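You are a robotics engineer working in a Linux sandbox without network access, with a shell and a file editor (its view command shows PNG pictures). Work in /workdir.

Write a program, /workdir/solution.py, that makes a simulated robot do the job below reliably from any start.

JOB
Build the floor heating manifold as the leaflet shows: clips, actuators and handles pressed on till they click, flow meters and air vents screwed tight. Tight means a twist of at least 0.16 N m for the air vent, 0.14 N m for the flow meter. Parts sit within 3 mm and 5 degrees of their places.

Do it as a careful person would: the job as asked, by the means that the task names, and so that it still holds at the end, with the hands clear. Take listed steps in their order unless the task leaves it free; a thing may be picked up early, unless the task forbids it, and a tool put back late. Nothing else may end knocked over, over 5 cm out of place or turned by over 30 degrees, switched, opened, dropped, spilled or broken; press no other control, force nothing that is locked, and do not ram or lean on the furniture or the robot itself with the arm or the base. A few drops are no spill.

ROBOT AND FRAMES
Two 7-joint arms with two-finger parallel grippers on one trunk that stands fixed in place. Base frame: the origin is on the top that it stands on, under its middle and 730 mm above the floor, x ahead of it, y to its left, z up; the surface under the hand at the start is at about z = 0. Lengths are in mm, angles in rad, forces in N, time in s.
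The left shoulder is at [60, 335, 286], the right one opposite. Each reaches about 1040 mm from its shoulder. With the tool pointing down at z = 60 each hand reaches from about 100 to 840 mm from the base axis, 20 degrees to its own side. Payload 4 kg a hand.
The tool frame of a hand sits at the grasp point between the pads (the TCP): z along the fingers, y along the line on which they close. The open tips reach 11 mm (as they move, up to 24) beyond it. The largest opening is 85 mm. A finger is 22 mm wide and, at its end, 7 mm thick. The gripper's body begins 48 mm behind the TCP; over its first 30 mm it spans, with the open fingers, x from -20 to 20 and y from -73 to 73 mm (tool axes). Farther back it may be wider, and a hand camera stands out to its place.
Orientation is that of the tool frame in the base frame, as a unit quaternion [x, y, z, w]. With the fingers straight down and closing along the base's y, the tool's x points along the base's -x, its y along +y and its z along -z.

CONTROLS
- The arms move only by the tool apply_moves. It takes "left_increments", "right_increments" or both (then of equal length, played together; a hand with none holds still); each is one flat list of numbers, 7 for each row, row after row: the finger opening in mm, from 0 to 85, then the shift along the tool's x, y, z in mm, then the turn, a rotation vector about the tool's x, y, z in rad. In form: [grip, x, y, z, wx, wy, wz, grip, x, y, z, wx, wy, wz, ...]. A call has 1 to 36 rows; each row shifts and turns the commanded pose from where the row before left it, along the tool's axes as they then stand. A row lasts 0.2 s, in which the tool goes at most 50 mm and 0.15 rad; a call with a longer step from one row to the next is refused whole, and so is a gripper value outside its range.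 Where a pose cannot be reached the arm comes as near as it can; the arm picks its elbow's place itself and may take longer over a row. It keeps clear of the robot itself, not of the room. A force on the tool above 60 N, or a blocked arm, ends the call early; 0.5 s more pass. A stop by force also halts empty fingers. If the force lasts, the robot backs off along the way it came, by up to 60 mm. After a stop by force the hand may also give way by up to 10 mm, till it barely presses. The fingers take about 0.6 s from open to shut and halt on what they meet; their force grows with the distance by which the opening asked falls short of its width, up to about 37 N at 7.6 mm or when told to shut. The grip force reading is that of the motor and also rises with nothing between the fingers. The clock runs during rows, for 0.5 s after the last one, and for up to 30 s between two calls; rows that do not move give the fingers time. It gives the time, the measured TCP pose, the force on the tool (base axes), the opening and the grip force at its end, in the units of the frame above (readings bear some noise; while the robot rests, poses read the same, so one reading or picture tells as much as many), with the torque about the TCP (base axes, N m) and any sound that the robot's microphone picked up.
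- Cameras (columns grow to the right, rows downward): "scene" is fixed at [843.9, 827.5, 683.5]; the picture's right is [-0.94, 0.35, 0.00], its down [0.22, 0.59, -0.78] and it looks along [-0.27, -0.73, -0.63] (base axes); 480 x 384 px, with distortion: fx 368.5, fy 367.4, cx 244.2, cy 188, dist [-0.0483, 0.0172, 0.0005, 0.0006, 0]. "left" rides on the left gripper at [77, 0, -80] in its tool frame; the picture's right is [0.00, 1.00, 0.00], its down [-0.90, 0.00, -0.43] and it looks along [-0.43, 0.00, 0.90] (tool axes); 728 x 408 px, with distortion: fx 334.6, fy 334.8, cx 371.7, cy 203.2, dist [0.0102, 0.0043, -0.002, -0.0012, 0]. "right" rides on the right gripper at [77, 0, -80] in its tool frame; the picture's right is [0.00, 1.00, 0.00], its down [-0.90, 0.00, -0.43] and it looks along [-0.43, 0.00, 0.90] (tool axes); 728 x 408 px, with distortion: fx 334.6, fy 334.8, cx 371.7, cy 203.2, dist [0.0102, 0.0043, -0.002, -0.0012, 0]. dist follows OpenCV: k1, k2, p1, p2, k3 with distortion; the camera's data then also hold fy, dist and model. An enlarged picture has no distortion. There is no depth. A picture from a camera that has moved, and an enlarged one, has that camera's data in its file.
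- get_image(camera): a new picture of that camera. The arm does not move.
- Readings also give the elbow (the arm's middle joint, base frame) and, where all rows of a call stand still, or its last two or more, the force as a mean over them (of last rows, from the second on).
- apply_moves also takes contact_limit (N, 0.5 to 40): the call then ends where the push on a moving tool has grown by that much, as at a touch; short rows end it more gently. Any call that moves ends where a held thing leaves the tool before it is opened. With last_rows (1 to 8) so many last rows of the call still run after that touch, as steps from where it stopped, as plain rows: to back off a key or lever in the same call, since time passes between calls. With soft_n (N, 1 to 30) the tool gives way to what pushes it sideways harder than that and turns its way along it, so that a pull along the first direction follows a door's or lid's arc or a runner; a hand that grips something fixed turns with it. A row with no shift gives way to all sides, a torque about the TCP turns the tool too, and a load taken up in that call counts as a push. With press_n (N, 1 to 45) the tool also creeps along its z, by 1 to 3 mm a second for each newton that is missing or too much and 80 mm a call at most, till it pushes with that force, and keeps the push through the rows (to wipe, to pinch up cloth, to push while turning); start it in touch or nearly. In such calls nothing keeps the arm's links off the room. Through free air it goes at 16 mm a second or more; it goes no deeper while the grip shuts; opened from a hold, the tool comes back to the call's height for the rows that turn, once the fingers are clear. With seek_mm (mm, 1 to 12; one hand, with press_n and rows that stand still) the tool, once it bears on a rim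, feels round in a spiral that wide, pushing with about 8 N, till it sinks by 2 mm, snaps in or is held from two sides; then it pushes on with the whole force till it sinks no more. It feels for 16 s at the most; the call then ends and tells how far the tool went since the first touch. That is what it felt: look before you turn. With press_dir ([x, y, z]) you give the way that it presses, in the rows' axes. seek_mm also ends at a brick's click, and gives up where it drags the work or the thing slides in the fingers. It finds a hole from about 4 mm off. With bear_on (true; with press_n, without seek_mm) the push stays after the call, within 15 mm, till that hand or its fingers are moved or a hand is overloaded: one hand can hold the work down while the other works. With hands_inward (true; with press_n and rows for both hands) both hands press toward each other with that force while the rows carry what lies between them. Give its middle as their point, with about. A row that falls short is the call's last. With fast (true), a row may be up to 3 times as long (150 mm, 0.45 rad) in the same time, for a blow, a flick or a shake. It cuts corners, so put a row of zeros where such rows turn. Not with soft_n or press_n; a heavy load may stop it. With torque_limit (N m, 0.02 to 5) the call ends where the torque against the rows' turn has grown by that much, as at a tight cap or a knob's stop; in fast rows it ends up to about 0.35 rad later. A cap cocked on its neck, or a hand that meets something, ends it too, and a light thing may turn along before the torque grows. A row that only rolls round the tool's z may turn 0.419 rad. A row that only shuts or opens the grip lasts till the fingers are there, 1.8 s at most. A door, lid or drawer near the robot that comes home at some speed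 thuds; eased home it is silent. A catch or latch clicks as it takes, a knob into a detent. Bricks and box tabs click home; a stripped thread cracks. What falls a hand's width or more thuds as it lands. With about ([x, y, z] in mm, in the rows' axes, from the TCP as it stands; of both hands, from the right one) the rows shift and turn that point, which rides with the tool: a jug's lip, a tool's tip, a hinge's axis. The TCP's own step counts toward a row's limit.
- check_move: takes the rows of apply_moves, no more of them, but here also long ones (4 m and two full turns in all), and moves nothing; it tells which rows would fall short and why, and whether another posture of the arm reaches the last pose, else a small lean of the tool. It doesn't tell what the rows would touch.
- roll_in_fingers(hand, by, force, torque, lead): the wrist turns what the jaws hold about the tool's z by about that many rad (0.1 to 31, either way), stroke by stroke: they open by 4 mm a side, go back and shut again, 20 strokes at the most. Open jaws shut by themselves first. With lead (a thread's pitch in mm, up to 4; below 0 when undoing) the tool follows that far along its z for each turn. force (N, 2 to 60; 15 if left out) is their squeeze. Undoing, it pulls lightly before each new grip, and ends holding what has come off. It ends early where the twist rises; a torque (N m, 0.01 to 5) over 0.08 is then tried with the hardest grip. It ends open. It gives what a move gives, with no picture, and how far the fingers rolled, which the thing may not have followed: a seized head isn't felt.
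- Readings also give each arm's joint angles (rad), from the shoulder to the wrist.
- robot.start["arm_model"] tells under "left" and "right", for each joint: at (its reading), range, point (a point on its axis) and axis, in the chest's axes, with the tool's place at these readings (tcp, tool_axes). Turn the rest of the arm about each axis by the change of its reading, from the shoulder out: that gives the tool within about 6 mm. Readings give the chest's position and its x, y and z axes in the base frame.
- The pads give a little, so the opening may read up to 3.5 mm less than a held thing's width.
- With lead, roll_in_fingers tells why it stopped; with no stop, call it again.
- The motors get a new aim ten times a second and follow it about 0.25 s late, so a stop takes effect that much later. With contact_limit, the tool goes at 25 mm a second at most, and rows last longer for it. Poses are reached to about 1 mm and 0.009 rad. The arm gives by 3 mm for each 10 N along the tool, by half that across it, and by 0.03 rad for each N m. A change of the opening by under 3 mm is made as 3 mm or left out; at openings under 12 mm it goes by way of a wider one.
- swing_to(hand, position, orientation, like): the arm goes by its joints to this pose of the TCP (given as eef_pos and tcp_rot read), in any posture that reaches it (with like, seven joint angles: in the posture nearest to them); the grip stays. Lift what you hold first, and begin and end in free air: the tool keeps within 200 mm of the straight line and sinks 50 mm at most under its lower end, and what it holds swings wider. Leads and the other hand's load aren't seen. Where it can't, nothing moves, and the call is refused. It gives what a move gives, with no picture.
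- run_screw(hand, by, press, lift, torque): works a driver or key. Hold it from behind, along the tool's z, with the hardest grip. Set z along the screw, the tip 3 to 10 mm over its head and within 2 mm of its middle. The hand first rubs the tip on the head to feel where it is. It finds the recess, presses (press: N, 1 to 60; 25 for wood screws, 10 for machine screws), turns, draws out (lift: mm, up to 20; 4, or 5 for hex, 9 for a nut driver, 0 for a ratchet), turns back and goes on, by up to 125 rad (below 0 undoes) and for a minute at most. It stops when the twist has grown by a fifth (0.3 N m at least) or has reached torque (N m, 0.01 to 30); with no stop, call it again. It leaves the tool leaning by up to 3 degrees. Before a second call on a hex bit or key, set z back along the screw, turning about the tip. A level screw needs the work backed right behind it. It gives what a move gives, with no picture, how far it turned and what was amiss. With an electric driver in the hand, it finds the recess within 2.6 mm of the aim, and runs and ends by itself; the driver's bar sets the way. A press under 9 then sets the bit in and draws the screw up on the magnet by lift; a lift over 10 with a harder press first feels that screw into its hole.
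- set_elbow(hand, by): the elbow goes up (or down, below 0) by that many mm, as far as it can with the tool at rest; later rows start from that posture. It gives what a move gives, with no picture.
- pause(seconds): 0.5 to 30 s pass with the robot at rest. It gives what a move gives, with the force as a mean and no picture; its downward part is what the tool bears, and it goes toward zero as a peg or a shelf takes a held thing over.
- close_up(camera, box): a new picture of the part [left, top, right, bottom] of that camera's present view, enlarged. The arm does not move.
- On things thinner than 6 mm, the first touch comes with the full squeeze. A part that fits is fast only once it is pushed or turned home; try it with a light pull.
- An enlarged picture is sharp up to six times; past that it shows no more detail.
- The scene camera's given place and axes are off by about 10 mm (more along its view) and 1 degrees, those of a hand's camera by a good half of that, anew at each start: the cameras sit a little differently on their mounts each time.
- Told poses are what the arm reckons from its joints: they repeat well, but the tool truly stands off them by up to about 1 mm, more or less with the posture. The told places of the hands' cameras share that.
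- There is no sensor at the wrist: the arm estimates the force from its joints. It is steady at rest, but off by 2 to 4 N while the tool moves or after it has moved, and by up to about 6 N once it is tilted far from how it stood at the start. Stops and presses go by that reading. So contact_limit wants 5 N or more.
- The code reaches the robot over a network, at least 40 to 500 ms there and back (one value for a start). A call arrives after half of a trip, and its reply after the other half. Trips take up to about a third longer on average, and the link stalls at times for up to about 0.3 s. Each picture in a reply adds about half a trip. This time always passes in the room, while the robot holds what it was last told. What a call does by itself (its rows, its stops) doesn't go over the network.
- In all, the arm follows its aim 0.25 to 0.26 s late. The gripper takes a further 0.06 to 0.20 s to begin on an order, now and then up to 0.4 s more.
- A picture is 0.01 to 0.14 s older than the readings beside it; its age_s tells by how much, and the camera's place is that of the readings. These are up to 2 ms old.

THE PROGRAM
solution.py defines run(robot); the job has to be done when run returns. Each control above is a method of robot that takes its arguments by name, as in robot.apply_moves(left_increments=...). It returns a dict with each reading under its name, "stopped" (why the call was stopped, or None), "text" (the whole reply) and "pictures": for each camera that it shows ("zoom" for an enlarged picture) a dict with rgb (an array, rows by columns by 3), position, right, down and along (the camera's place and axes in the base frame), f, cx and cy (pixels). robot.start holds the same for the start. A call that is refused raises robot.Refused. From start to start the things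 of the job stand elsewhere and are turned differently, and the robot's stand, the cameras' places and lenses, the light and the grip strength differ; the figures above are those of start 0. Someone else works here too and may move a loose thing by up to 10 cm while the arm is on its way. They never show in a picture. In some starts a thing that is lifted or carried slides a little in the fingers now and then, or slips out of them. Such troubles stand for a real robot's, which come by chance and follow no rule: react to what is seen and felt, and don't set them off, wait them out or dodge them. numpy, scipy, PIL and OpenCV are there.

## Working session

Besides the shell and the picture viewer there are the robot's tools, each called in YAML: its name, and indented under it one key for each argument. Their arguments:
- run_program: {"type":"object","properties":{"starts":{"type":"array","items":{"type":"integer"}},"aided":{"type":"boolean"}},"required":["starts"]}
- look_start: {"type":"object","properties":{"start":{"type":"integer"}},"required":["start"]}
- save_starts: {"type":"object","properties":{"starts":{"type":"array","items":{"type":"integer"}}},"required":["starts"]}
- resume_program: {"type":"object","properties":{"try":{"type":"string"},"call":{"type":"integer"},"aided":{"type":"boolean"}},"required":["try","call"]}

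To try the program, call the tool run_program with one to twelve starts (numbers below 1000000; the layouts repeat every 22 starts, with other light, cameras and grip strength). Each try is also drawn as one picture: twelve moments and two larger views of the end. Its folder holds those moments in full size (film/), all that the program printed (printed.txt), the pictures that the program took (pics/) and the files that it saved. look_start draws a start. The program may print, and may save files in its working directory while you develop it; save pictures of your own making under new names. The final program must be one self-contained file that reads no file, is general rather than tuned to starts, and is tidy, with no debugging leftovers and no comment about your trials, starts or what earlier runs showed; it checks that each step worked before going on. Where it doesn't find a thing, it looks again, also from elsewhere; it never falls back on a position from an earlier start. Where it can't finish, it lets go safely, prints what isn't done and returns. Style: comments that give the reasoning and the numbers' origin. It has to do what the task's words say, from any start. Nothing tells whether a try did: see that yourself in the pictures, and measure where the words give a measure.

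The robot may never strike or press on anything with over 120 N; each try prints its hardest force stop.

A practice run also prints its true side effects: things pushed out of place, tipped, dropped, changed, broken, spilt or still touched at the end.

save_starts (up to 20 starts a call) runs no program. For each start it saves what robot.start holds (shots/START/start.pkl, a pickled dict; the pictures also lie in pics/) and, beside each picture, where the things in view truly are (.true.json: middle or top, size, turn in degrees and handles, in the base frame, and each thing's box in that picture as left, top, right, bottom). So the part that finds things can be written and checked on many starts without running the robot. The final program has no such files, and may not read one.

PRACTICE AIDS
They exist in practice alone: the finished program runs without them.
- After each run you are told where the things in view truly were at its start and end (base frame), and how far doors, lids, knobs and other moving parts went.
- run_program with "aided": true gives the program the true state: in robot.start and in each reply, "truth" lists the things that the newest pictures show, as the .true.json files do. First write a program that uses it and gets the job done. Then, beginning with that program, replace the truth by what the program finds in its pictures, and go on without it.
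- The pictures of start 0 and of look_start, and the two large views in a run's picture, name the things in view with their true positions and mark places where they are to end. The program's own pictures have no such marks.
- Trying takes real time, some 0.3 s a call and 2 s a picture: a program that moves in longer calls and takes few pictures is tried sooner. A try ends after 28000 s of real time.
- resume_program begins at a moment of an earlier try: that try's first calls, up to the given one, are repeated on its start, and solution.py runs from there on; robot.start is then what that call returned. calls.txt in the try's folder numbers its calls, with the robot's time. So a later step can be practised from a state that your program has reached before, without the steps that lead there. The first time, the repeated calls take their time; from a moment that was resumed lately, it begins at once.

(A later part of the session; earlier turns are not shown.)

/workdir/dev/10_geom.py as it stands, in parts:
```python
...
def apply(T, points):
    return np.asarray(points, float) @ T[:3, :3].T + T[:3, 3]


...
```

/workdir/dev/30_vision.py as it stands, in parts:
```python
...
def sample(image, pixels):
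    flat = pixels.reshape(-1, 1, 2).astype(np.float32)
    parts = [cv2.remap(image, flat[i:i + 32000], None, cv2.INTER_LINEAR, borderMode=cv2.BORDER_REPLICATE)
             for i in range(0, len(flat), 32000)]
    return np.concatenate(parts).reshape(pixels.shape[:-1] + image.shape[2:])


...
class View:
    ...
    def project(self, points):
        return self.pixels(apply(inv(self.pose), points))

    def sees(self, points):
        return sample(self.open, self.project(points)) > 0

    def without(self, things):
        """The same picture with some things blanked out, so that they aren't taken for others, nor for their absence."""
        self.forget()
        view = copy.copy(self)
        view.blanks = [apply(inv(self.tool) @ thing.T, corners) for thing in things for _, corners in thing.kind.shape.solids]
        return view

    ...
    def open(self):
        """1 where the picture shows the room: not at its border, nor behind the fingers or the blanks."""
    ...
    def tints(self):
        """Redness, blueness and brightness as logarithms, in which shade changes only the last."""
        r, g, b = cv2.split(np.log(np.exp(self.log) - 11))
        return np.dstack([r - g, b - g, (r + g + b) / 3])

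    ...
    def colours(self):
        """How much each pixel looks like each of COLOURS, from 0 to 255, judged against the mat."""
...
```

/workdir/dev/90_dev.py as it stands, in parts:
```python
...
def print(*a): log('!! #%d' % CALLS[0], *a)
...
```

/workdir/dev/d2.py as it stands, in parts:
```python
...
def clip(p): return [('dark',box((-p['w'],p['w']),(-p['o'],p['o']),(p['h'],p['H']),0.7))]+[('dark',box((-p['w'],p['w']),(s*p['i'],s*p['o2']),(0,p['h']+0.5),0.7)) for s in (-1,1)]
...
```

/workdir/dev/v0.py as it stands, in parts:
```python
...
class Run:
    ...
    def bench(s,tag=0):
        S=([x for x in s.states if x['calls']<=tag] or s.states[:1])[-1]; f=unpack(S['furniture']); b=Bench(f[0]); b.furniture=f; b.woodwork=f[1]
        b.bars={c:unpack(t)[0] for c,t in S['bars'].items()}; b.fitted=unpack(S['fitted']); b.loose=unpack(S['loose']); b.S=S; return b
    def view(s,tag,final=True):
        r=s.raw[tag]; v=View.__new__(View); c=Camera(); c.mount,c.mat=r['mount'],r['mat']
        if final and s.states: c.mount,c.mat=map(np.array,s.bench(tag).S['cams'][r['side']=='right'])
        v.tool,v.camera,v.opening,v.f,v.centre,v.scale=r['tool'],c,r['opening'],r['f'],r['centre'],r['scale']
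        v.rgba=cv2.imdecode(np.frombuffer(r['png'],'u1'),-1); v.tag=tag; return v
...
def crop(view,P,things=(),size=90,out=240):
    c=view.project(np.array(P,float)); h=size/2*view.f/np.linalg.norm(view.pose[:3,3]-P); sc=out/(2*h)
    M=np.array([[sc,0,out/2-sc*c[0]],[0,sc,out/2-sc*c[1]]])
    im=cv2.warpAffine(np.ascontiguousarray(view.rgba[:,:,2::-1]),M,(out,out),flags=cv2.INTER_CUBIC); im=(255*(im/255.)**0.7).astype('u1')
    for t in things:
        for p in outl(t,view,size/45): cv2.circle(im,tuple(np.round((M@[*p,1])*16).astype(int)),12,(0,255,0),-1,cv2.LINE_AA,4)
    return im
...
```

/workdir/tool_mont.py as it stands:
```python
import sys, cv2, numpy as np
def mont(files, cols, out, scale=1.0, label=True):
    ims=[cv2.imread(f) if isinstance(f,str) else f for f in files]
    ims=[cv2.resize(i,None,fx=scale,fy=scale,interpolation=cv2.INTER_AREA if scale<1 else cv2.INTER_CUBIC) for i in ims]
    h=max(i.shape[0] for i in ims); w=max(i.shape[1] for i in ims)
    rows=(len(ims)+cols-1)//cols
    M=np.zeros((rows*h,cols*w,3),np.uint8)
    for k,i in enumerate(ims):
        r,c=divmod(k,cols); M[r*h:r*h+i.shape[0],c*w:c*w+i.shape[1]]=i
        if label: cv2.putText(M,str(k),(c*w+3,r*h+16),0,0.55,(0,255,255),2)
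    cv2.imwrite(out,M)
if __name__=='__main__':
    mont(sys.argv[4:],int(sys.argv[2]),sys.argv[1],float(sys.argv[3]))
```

```bash
cd /workdir && for x in "1 199" "5 142" "1 504" "2 443" "7 374" "9 542" "4 560" "0 436"; do set -- $x; echo "--- $x"; grep -v " swing \| hand \|low_way" runs/025_start$1/log.txt | grep -A7 "DROP #$2" | grep -v TRUTH | cut -c1-230; done
```

```text
--- 1 199
   DROP #199 hover blue thermometer [-143.   -48.9  127.2]
   #202 apply l {} [-142.   -47.8  166.4] F [ 0.6 -1.9 -0.7] Mz -0.04 w 0.0 
!! #204 blue thermometer at -143 mm on the return bar: the blue thermometer slipped out of the fingers
  #212 update [-142.   -47.8] actuator[-278.2  -39.9   40. ] t0 q0.61; clip[ -4.6 -15.2  58.7] t23 q0.44; clip[-258.5 -145.6   24. ] t89 q0.62
== #212 fetch blue thermometer at -143 mm on the return bar (cpu 79, pics 61, 1071 s, sim 525)
!! #385 GAVE UP no blue thermometer is to be found
--- 5 142
   DROP #142 hover blue thermometer [-143.   -47.7  127. ]
   #145 apply l {} [-143.1  -46.6  165.7] F [-0.5  0.5 -1.1] Mz -0.06 w 0.0 
!! #147 blue thermometer at -143 mm on the return bar: the blue thermometer slipped out of the fingers
  #155 update [-142.7  -46.6] clip[ -2.4 -14.   58.5] t16 q0.48
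== #155 fetch blue thermometer at -143 mm on the return bar (cpu 61, pics 46, 785 s, sim 336)
!! #326 GAVE UP no blue thermometer is to be found
--- 1 504
   DROP #504 man clip [110.5 -47.9 105.2]
   #507 apply r {} [110.8 -49.6 130.4] F [-0.7 -0.5  1.8] Mz -0.06 w 0.0 
!! #509 clip at 110 mm on the return bar: the clip slipped out of the fingers
  #517 update [111.3 -49.7] flow meter[243.3 -96.3  26.4] t91 q0.77; flow meter[238.4  19.1  43. ] t0 q0.67
== #517 fetch clip at 110 mm on the return bar (cpu 182, pics 171, 2225 s, sim 1332)
  #523 update [-479.9 -221.9] clip[-479.9 -221.3   14. ] t180 q0.77; blue handle[-424.8 -144.6   23.5] t90 q0.85
  take r clip[-479.9 -221.3   14. ] t180 q0.77 w3/19 c3.8 lean 45 z 35.6
--- 2 443
   DROP #443 hover clip [-110.1  -48.   117.8]
   #446 apply r {} [-110.5  -47.1  144.5] F [-0.6  0.6  1.1] Mz 0.14 w 0.0 
!! #448 clip at -110 mm on the return bar: the clip slipped out of the fingers
  #457 update [-110.6  -47.1] 
== #457 fetch clip at -110 mm on the return bar (cpu 136, pics 124, 1862 s, sim 1003)
  #463 update [-282.2   63.4] clip[-281.7   63.2   24. ] t89 q0.67; actuator[-280.8    0.1   40. ] t0 q0.81; actuator[-307.8  155.4   19. ] t90 q0.65
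  take l clip[-281.7   63.2   24. ] t89 q0.67 w48/64 c0.6 lean 14 z 43.2
--- 7 374
   DROP #374 hover clip [109.6 -48.1 105.6]
   #377 apply r {} [109.8 -46.5 131.8] F [0.5 1.2 1.8] Mz 0.06 w 0.0 
!! #379 clip at 110 mm on the return bar: the clip slipped out of the fingers
  #388 update [109.5 -46.5] clip[104.8  -3.3  36.5] t173 q0.41; flow meter[209.2 -68.4  26.3] t96 q0.68; clip[59.5 71.6 28.1] t80 q0.37; red handle[-11.5  26.5  43.1] t52 q0.45; air vent[235.7  35.5  30. ] t90 q0.65
== #388 fetch clip at 110 mm on the return bar (cpu 129, pics 106, 1670 s, sim 858)
  #394 update [-272.2 -214.3] clip[-272.  -214.1   24. ] t89 q0.71; red handle[-335.7 -177.3   23.5] t90 q0.83
  take r clip[-272.  -214.1   24. ] t89 q0.71 w48/64 c1.3 lean -29 z 42.9
--- 9 542
   DROP #542 man clip [109.4 -48.  105.4]
   #545 apply r {} [110.5 -47.3 129.6] F [-0.6 -0.6 -1.7] Mz -0.15 w 0.0 
!! #547 clip at 110 mm on the return bar: the clip slipped out of the fingers
  #555 update [110.  -47.3] clip[75.5  6.  31.6] t1 q0.52; flow meter[201.8 -92.   26.3] t96 q0.72; flow meter[220.   -0.4  43. ] t0 q0.66
== #555 fetch clip at 110 mm on the return bar (cpu 182, pics 181, 2331 s, sim 1396)
  #561 update [75.5  6. ] clip[75.7  5.3 32.3] t1 q0.42
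  #567 update [-277.4 -176.6] clip[-277.5 -176.1   24. ] t90 q0.68; red handle[-335.9 -238.6   18.4] t90 q0.80
--- 4 560
   DROP #560 man clip [-110.6   48.   138.1]
   #563 apply r {} [-110.6   48.3  166.2] F [ 1.6 -0.2 -0.5] Mz 0.08 w 0.0 
!! #565 clip at -110 mm on the flow bar: the clip slipped out of the fingers
  #573 update [-111.2   48.4] clip[-147.3   60.2   34.5] t165 q0.35; clip[-128.4   10.9   55.2] t67 q0.43
   on_seat clip[-109.5   47.6   69.6] t0 q0.58
== #573 fetch clip at -110 mm on the flow bar (cpu 189, pics 183, 2539 s, sim 1598)
  #579 update [-128.4   10.9] clip[-109.5   47.6   69.6] t0 q0.58; clip[-147.3   60.2   34.5] t165 q0.35
--- 0 436
   DROP #436 man blue thermometer [-143.2  -47.6  127. ]
   #439 apply l {} [-143.4  -46.3  166.2] F [-0.5  2.  -0.3] Mz -0.14 w 0.0 
!! #441 blue thermometer at -143 mm on the return bar: the blue thermometer slipped out of the fingers
  #449 update [-143.3  -46.3] actuator[-289.8  -31.2   40. ] t0 q0.74; red handle[-271.  -125.9   23.5] t89 q0.81
== #449 fetch blue thermometer at -143 mm on the return bar (cpu 156, pics 129, 1858 s, sim 1021)
!! #620 GAVE UP no blue thermometer is to be found
```

```bash
cd /workdir && for x in "1 411" "3 455" "5 357" "6 528" "7 301" "9 470" "8 301" "2 348"; do set -- $x; echo "--- $x"; grep -v " swing \| hand \|low_way" runs/025_start$1/log.txt | grep -A11 "DROP #$2" | grep -v "apply\|slipped" | cut -c1-250; done
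```

```text
--- 1 411
   DROP #411 man clip [109.    3.9 105. ]
   TRUTH [109.  -4.  43.] t90 y-90; [-479. -222.   14.] t180 y-22; [-364. -167.   24.] t90 y173; [-319. -117.   24.] t90 y-113;
  #424 update [109.4   4.1] flow meter[239.6  19.6  43. ] t0 q0.77
== #424 fetch clip at 110 mm on the flow bar (cpu 158, pics 146, 1888 s, sim 1108)
  #430 update [-364.4 -167.1] clip[-364.8 -167.6   24. ] t89 q0.64; blue handle[-424.9 -144.7   23.5] t90 q0.88; clip[-319.8 -117.3   24. ] t90 q0.59; red handle[-332. -249.   12.] t0 q0.78
  take r clip[-364.8 -167.6   24. ] t89 q0.64 w48/64 c1.1 lean -34 z 42.7
   #434 see clip q0.83 [ 0.5 -0.   0.1] [-0.  -0.   0.4]
  put [-258.7 -160.    42.1] lean 54 tilt 0
--- 3 455
   DROP #455 man clip [110.6  26.3 105.5]
   TRUTH [106.  -6.  47.] t115 y90; [-461. -218.   17.] t64 y-90; [-315. -101.   24.] t90 y74; [-477.  -71.   14.] t180 y-153;
  #469 update [110.4  27.4] 
== #469 fetch clip at 110 mm on the flow bar (cpu 199, pics 172, 2109 s, sim 1266)
  #477 update [-461.3 -218.5] clip[-460.8 -217.8   16.1] t63 q0.77; blue handle[-374.7 -190.7   27. ] t0 q0.76
  take r clip[-460.8 -217.8   16.1] t63 q0.77 w48/64 c1.1 lean -25 z 39.4
   #480 see clip q0.59 [-0.4  0.   0.1] [ 0.  -0.  -0.6]
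  put [-231.5 -151.5   49.2] lean 38 tilt 0
--- 5 357
   DROP #357 man clip [109.2  43.6 105.2]
   TRUTH [-263. -160.   24.] t90 y2; [-422. -101.   24.] t90 y43; [122.  -4.  48.] t125 y-94; [-472. -215.    9.] t90 y-169;
  #370 update [108.6  43.5] clip[122.8  -2.7  47.6] t124 q0.70; blue thermometer[ 45.1 -27.8  29.5] t51 q0.56; flow meter[196.5   1.7  26.3] t96 q0.81
== #370 fetch clip at 110 mm on the flow bar (cpu 144, pics 131, 1566 s, sim 878)
  #376 update [122.8  -2.7] clip[122.6  -2.3  47. ] t124 q0.65; flow meter[196.3   1.7  26.3] t96 q0.80; blue thermometer[ 45.1 -27.8  29.5] t51 q0.56
  #383 update [196.3   1.7] flow meter[195.5   1.   26.3] t96 q0.83; flow meter[231.6 -65.5  26.3] t96 q0.80; clip[121.3  -3.5  47.8] t125 q0.54
  take l flow meter[195.5   1.   26.3] t96 q0.83 w16/32 c2.6 lean 14 z 47.3
   #386 see flow meter q0.83 [-0.4 -0.9  0.2] [0.  0.  0.3]
  put [242.8   9.5  48.1] lean 0 tilt 96
--- 6 528
   DROP #528 man clip [-109.8    3.4  139.8]
   TRUTH [-107.  -13.   43.] t90 y-142; [-465. -134.   17.] t90 y-128; [-334. -129.   24.] t90 y87; [-415. -114.   29.] t0 y45;
  #541 update [-108.9    2.6] clip[-30.7  72.4  33.1] t15 q0.43; clip[ 46.1 -18.8  37.9] t32 q0.51
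== #541 fetch clip at -110 mm on the flow bar (cpu 169, pics 145, 2264 s, sim 1315)
  #547 update [-30.7  72.4] 
  #553 update [ 46.1 -18.8] 
  #560 update [-334.4 -128.1] clip[-333.8 -128.4   24. ] t89 q0.69; clip[-415.1 -114.4   29. ] t0 q0.59; actuator[-277.6  -48.4   34. ] t90 q0.57
  #566 update [-415.1 -114.4] clip[-415.  -114.2   29. ] t0 q0.56; clip[-466.  -133.8   15.8] t90 q0.60; actuator[-413.9  -35.1   34. ] t90 q0.66; clip[-333.6 -128.6   24. ] t89 q0.67
  take l clip[-415.  -114.2   29. ] t0 q0.56 w48/58 c0.9 lean 0 z 43.0
   #569 see clip q0.72 [ 0.   0.  -0.2] [ 0.   0.  -0.3]
--- 7 301
   DROP #301 man clip [110.1  21.8 104.9]
   TRUTH [-395. -238.   20.] t73 y2; [-273. -215.   24.] t90 y-35; [105.  -2.  46.] t132 y96; [-422. -151.   24.] t90 y148;
  #314 update [110.5  21. ] clip[59.5 71.6 28.1] t80 q0.37; clip[  3.6 -17.9  44.2] t99 q0.44; air vent[236.   35.2  30. ] t89 q0.59; flow meter[208.9 -68.6  26.3] t96 q0.77
== #314 fetch clip at 110 mm on the flow bar (cpu 104, pics 88, 1377 s, sim 694)
  #320 update [-394.  -238.5] clip[-394.2 -238.6   19.6] t73 q0.78; blue handle[-454.3 -224.    14.2] t60 q0.83; red handle[-335.6 -177.2   23.5] t90 q0.84; clip[-421.5 -151.7   24. ] t89 q0.63
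  take r clip[-394.2 -238.6   19.6] t73 q0.78 w48/64 c2.4 lean 39 z 39.6
   #323 see clip q0.79 [-0.1  0.2 -0.1] [0.  0.1 0.2]
  put [-215.1 -164.    49.6] lean -37 tilt 0
--- 9 470
   DROP #470 man clip [109.5 -14.1 105.6]
   TRUTH [-389. -114.   24.] t90 y-116; [76.  5. 33.] t180 y-16; [-277. -176.   24.] t90 y166; [-391. -177.   24.] t90 y-71;
  #483 update [110.8 -14.8] flow meter[219.5  -0.5  43. ] t0 q0.68; flow meter[201.7 -92.3  26.3] t96 q0.72
== #483 fetch clip at 110 mm on the flow bar (cpu 164, pics 163, 2069 s, sim 1222)
  #489 update [-389.1 -114.6] clip[-388.9 -114.1   24. ] t90 q0.54; clip[-391.2 -177.2   24. ] t90 q0.59; actuator[-370.2  -31.2   40. ] t0 q0.66; blue handle[-457.4 -188.6    8.5] t89 q0.70
  take r clip[-388.9 -114.1   24. ] t90 q0.54 w48/64 c1.7 lean 50 z 41.3
   #492 see clip q0.66 [-1.  -0.3 -0.2] [0.  0.  0.2]
  put [-197.3 -160.    49.6] lean -40 tilt 0
--- 8 301
   DROP #301 man clip [-186.6   48.   125.1]
   TRUTH [-165.   78.   29.] t180 y81; [-349. -127.   24.] t90 y-170; [-386. -194.   24.] t90 y-126; [-441.  -76.   24.] t90 y-136;
  #314 update [-187.4   48.3] clip[-164.6   77.3   29. ] t180 q0.53; actuator[-340.    61.4   34. ] t90 q0.60; actuator[-323.3  -25.5   34. ] t90 q0.69
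== #314 fetch clip at -110 mm on the flow bar (cpu 112, pics 92, 1351 s, sim 677)
  #320 update [-164.6   77.3] clip[-164.4   77.6   29. ] t180 q0.52
!! #320 clip at -110 mm on the flow bar: there is no way to take the clip
== #321 fetch clip at -110 mm on the flow bar (cpu 120, pics 95, 1389 s, sim 704)
  #327 update [-164.4   77.6] clip[-164.2   77.4   29. ] t180 q0.55; clip[-72.5  87.7  54.8] t82 q0.47
  #333 update [-72.5  87.7] clip[-165.2   75.4   31.5] t170 q0.54; clip[-38.3 -12.5  41.8] t52 q0.38
  #339 update [-165.2   75.4] clip[-164.5   77.6   29. ] t180 q0.51
--- 2 348
   DROP #348 man clip [-202.    48.   114.1]
   TRUTH [-273. -144.   24.] t90 y111; [-281.   63.   24.] t90 y-180; [-349. -211.   24.] t90 y32; [-433. -143.   24.] t90 y-85;
  #362 update [-201.7   47.7] clip[-282.2   63.4   24. ] t89 q0.66; actuator[-280.9    0.2   40. ] t0 q0.80; actuator[-307.5  156.2   19. ] t90 q0.56
== #362 fetch clip at -110 mm on the flow bar (cpu 110, pics 100, 1536 s, sim 799)
  #368 update [-434.4 -142.1] clip[-433.8 -142.2   24. ] t89 q0.70; red handle[-358.3 -120.3   23.5] t90 q0.81; actuator[-436.3  -59.3   34. ] t89 q0.73; blue handle[-460.1 -234.6    8.5] t90 q0.81; clip[-349.8 -210.7   24. ] t90 q0.66
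  take r clip[-433.8 -142.2   24. ] t89 q0.70 w48/64 c1.0 lean -40 z 41.5
   #371 see clip q0.83 [ 0.3  0.2 -0.2] [-0.   0.1 -0.2]
  put [-195.2 -168.8   43.7] lean 49 tilt 0
```

```bash
cd /workdir && cat > dev/t22.py <<'EOF'
# crops round true places in the look after a drop
exec(open('dev/v0.py').read())
CASES=[(1,424,(109,-4,43)),(3,469,(106,-6,47)),(6,541,(-107,-13,43)),(7,314,(105,-2,46)),(9,483,(76,5,33)),(8,314,(-165,78,29))]
if __name__=='__main__':
    ims=[]
    for s,tag,p in CASES:
        r=Run('025_start%d'%s); b=r.bench(tag); f=[f for f in r.fits if f['what']=='update' and f['tags'][-1]==tag][0]
        ims+=[crop(r.view(t),apply(b.frame,p),(),150,250) for t in f['tags']]
    mont(ims,6,'v/m1.png',1)
EOF
python3 dev/t22.py
```

```text
(no output)
```

View /workdir/v/m1.png

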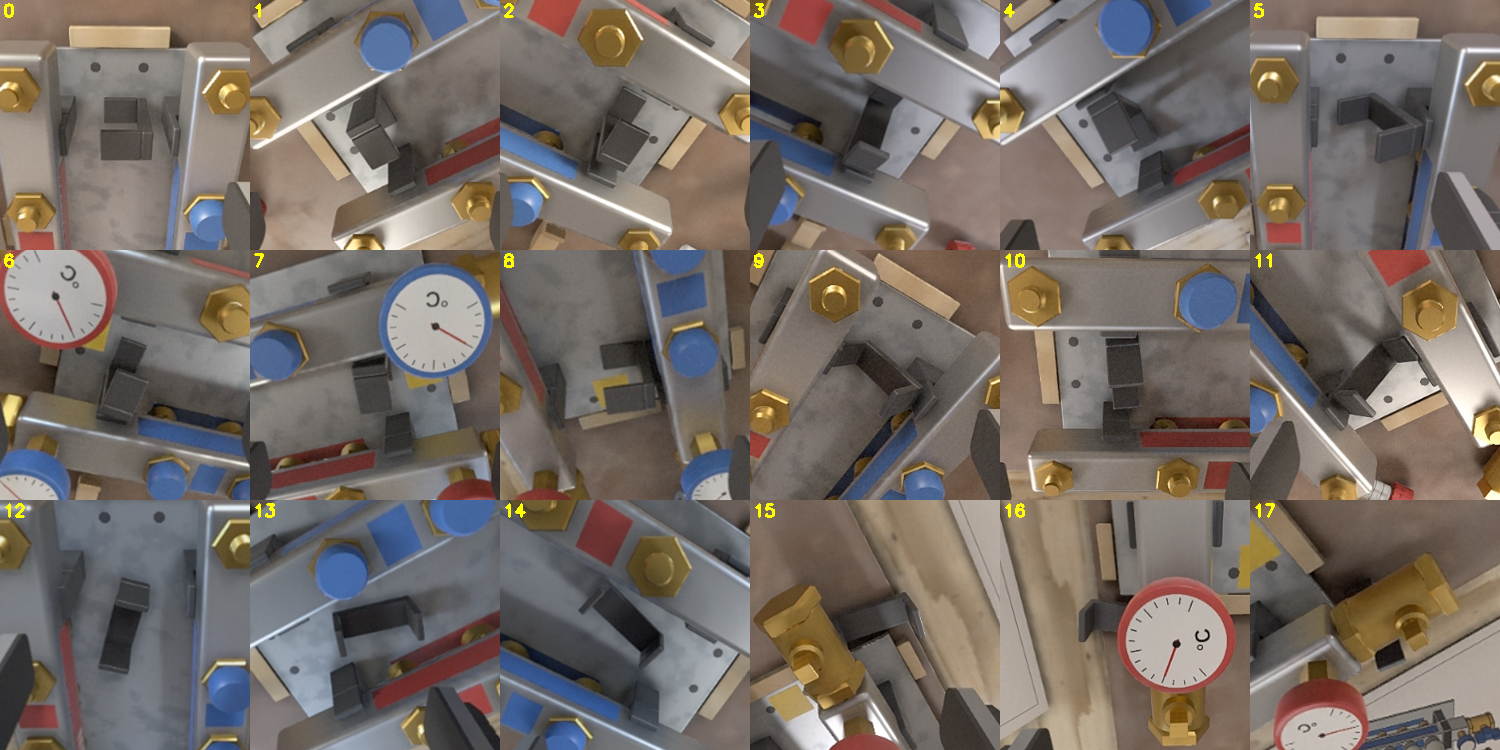

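```bash
cd /workdir && cat > dev/t23.py <<'EOF'
exec(open('dev/t22.py').read().split("if __name__")[0])
ims=[]
for s,tag,p in CASES[:5]:
    r=Run('025_start%d'%s); b=r.bench(tag); f=[f for f in r.fits if f['what']=='update' and f['tags'][-1]==tag][0]
    for t in f['tags']:
        v=r.view(t).without([*b.bars.values(),*b.fitted]); y=v.tints()[...,2]-v.camera.mat[2]
        P=apply(b.frame,[(x,yy,19) for x in range(-145,150,5) for yy in range(-28,30,4)]); yy=sample(y,v.project(P))[v.sees(P)]
        c=v.project(apply(b.frame,p)).astype(int); w=y[c[1]-25:c[1]+25,c[0]-25:c[0]+25]
        print(s,t,'plate',np.percentile(yy,[10,30,50,90]).round(2),'near clip',np.percentile(w,[5,15,30]).round(2))
        v2=copy.copy(v); g=(np.clip((y+1)*128,0,255)).astype('u1'); v2.rgba=np.dstack([g,g,np.maximum(g,v.colours[4]),g])*v.open[...,None]
        ims.append(crop(v2,apply(b.frame,p),(),150,250))
mont(ims,6,'v/m1.png',1)
EOF
python3 dev/t23.py
```

```text
1 420 plate [-0.16  0.43  0.52  0.68] near clip [-0.5  -0.36 -0.32]
1 422 plate [-0.18  0.12  0.25  0.54] near clip [-0.57 -0.49 -0.34]
1 424 plate [-0.32  0.11  0.26  0.48] near clip [-0.86 -0.6  -0.45]
3 465 plate [-0.85 -0.65 -0.44  0.09] near clip [-1.75 -1.67 -1.56]
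3 467 plate [-0.68 -0.39 -0.22 -0.05] near clip [-1.35 -0.95 -0.81]
3 469 plate [-0.56 -0.27 -0.1   0.06] near clip [-1.57 -1.48 -1.11]
6 537 plate [-0.4  -0.02  0.49  1.24] near clip [-1.52 -1.02 -0.82]
6 539 plate [-0.15  0.15  0.26  0.53] near clip [-1.69 -0.84 -0.64]
6 541 plate [-0.6  -0.14  0.01  0.15] near clip [-1.68 -1.23 -0.77]
7 310 plate [-0.37 -0.07  0.1   0.25] near clip [-1.43 -1.22 -1.12]
7 312 plate [-0.4   0.01  0.11  0.41] near clip [-0.91 -0.83 -0.78]
7 314 plate [-0.79 -0.11  0.12  0.89] near clip [-1.17 -1.05 -0.98]
9 479 plate [-0.25  0.1   0.23  0.38] near clip [-1.4  -1.18 -1.02]
9 481 plate [-0.52 -0.07  0.06  0.62] near clip [-1.32 -1.28 -1.18]
9 483 plate [-0.52 -0.25  0.15  0.61] near clip [-1.75 -1.57 -1.44]
```

View /workdir/v/m1.png

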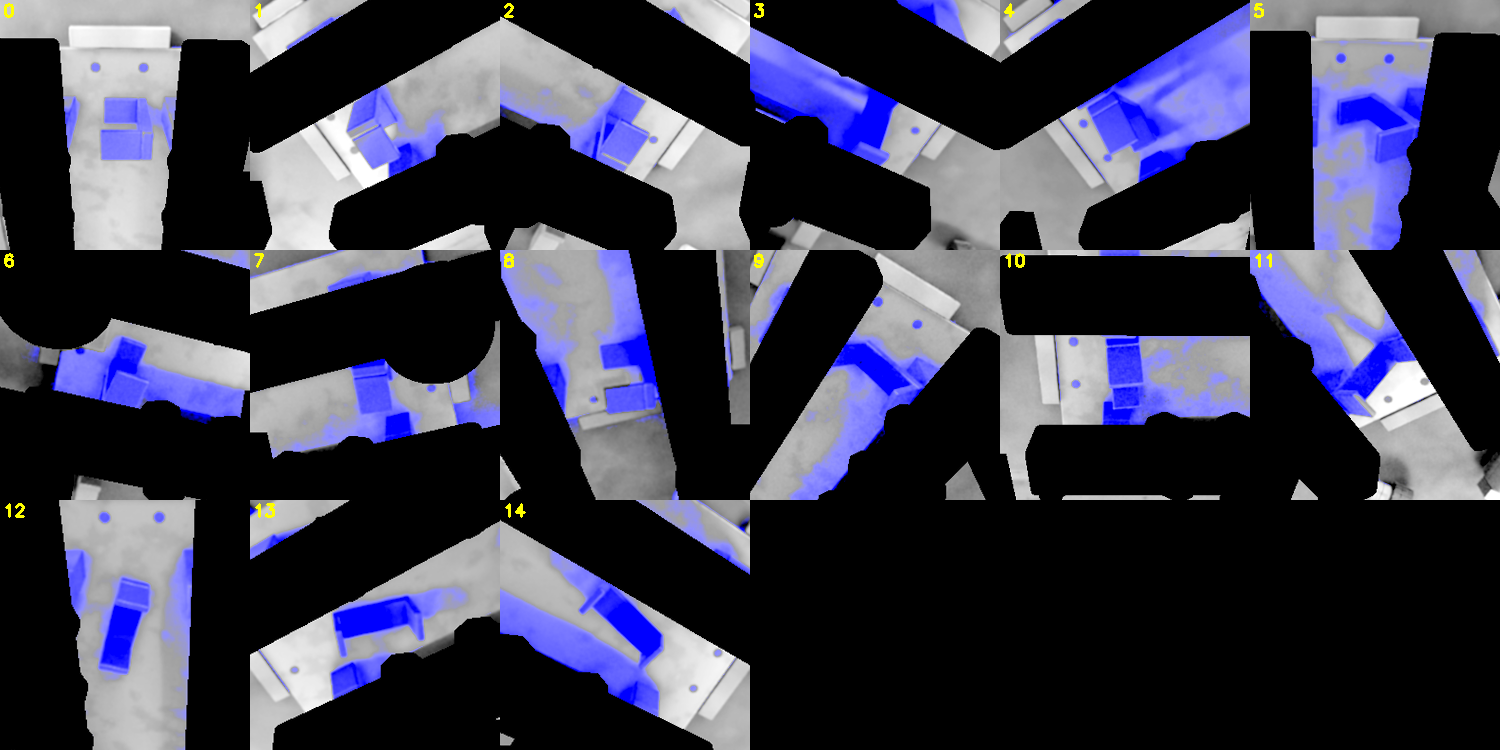

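```bash
cd /workdir && wc -l dev/[0-9]*.py && cat build.py
```

```text
    10 dev/00_head.py
   139 dev/10_geom.py
   173 dev/20_parts.py
   347 dev/30_vision.py
   209 dev/35_find.py
    79 dev/40_room.py
   284 dev/45_arm.py
   245 dev/50_plan.py
   578 dev/60_job.py
   122 dev/90_dev.py
  2186 total
"""build.py [final] | [RUN CALL] [extra.py]"""
import sys,glob,ast
a=sys.argv[1:]
parts=[open(f).read().strip('\n') for f in sorted(glob.glob('dev/[0-8][0-9]_*.py'))]
s=parts[0]+'\n\n'+'\n\n\n'.join(parts[1:])+'\n'
if a[:1]!=['final']:
    s+='\n\n'+open('dev/90_dev.py').read()
    for x in a:
        if x.endswith('.py'): s+=open(x).read()
    if a and not a[0].endswith('.py'):
        S=[l for l in open(f'runs/{a[0]}/states.txt') if f"'calls': {a[1]}," in l][-1]
        s+='RESUME = '+S
open('solution.py','w').write(s); compile(s,'s','exec'); print(len(s.split('\n')),'lines')
```

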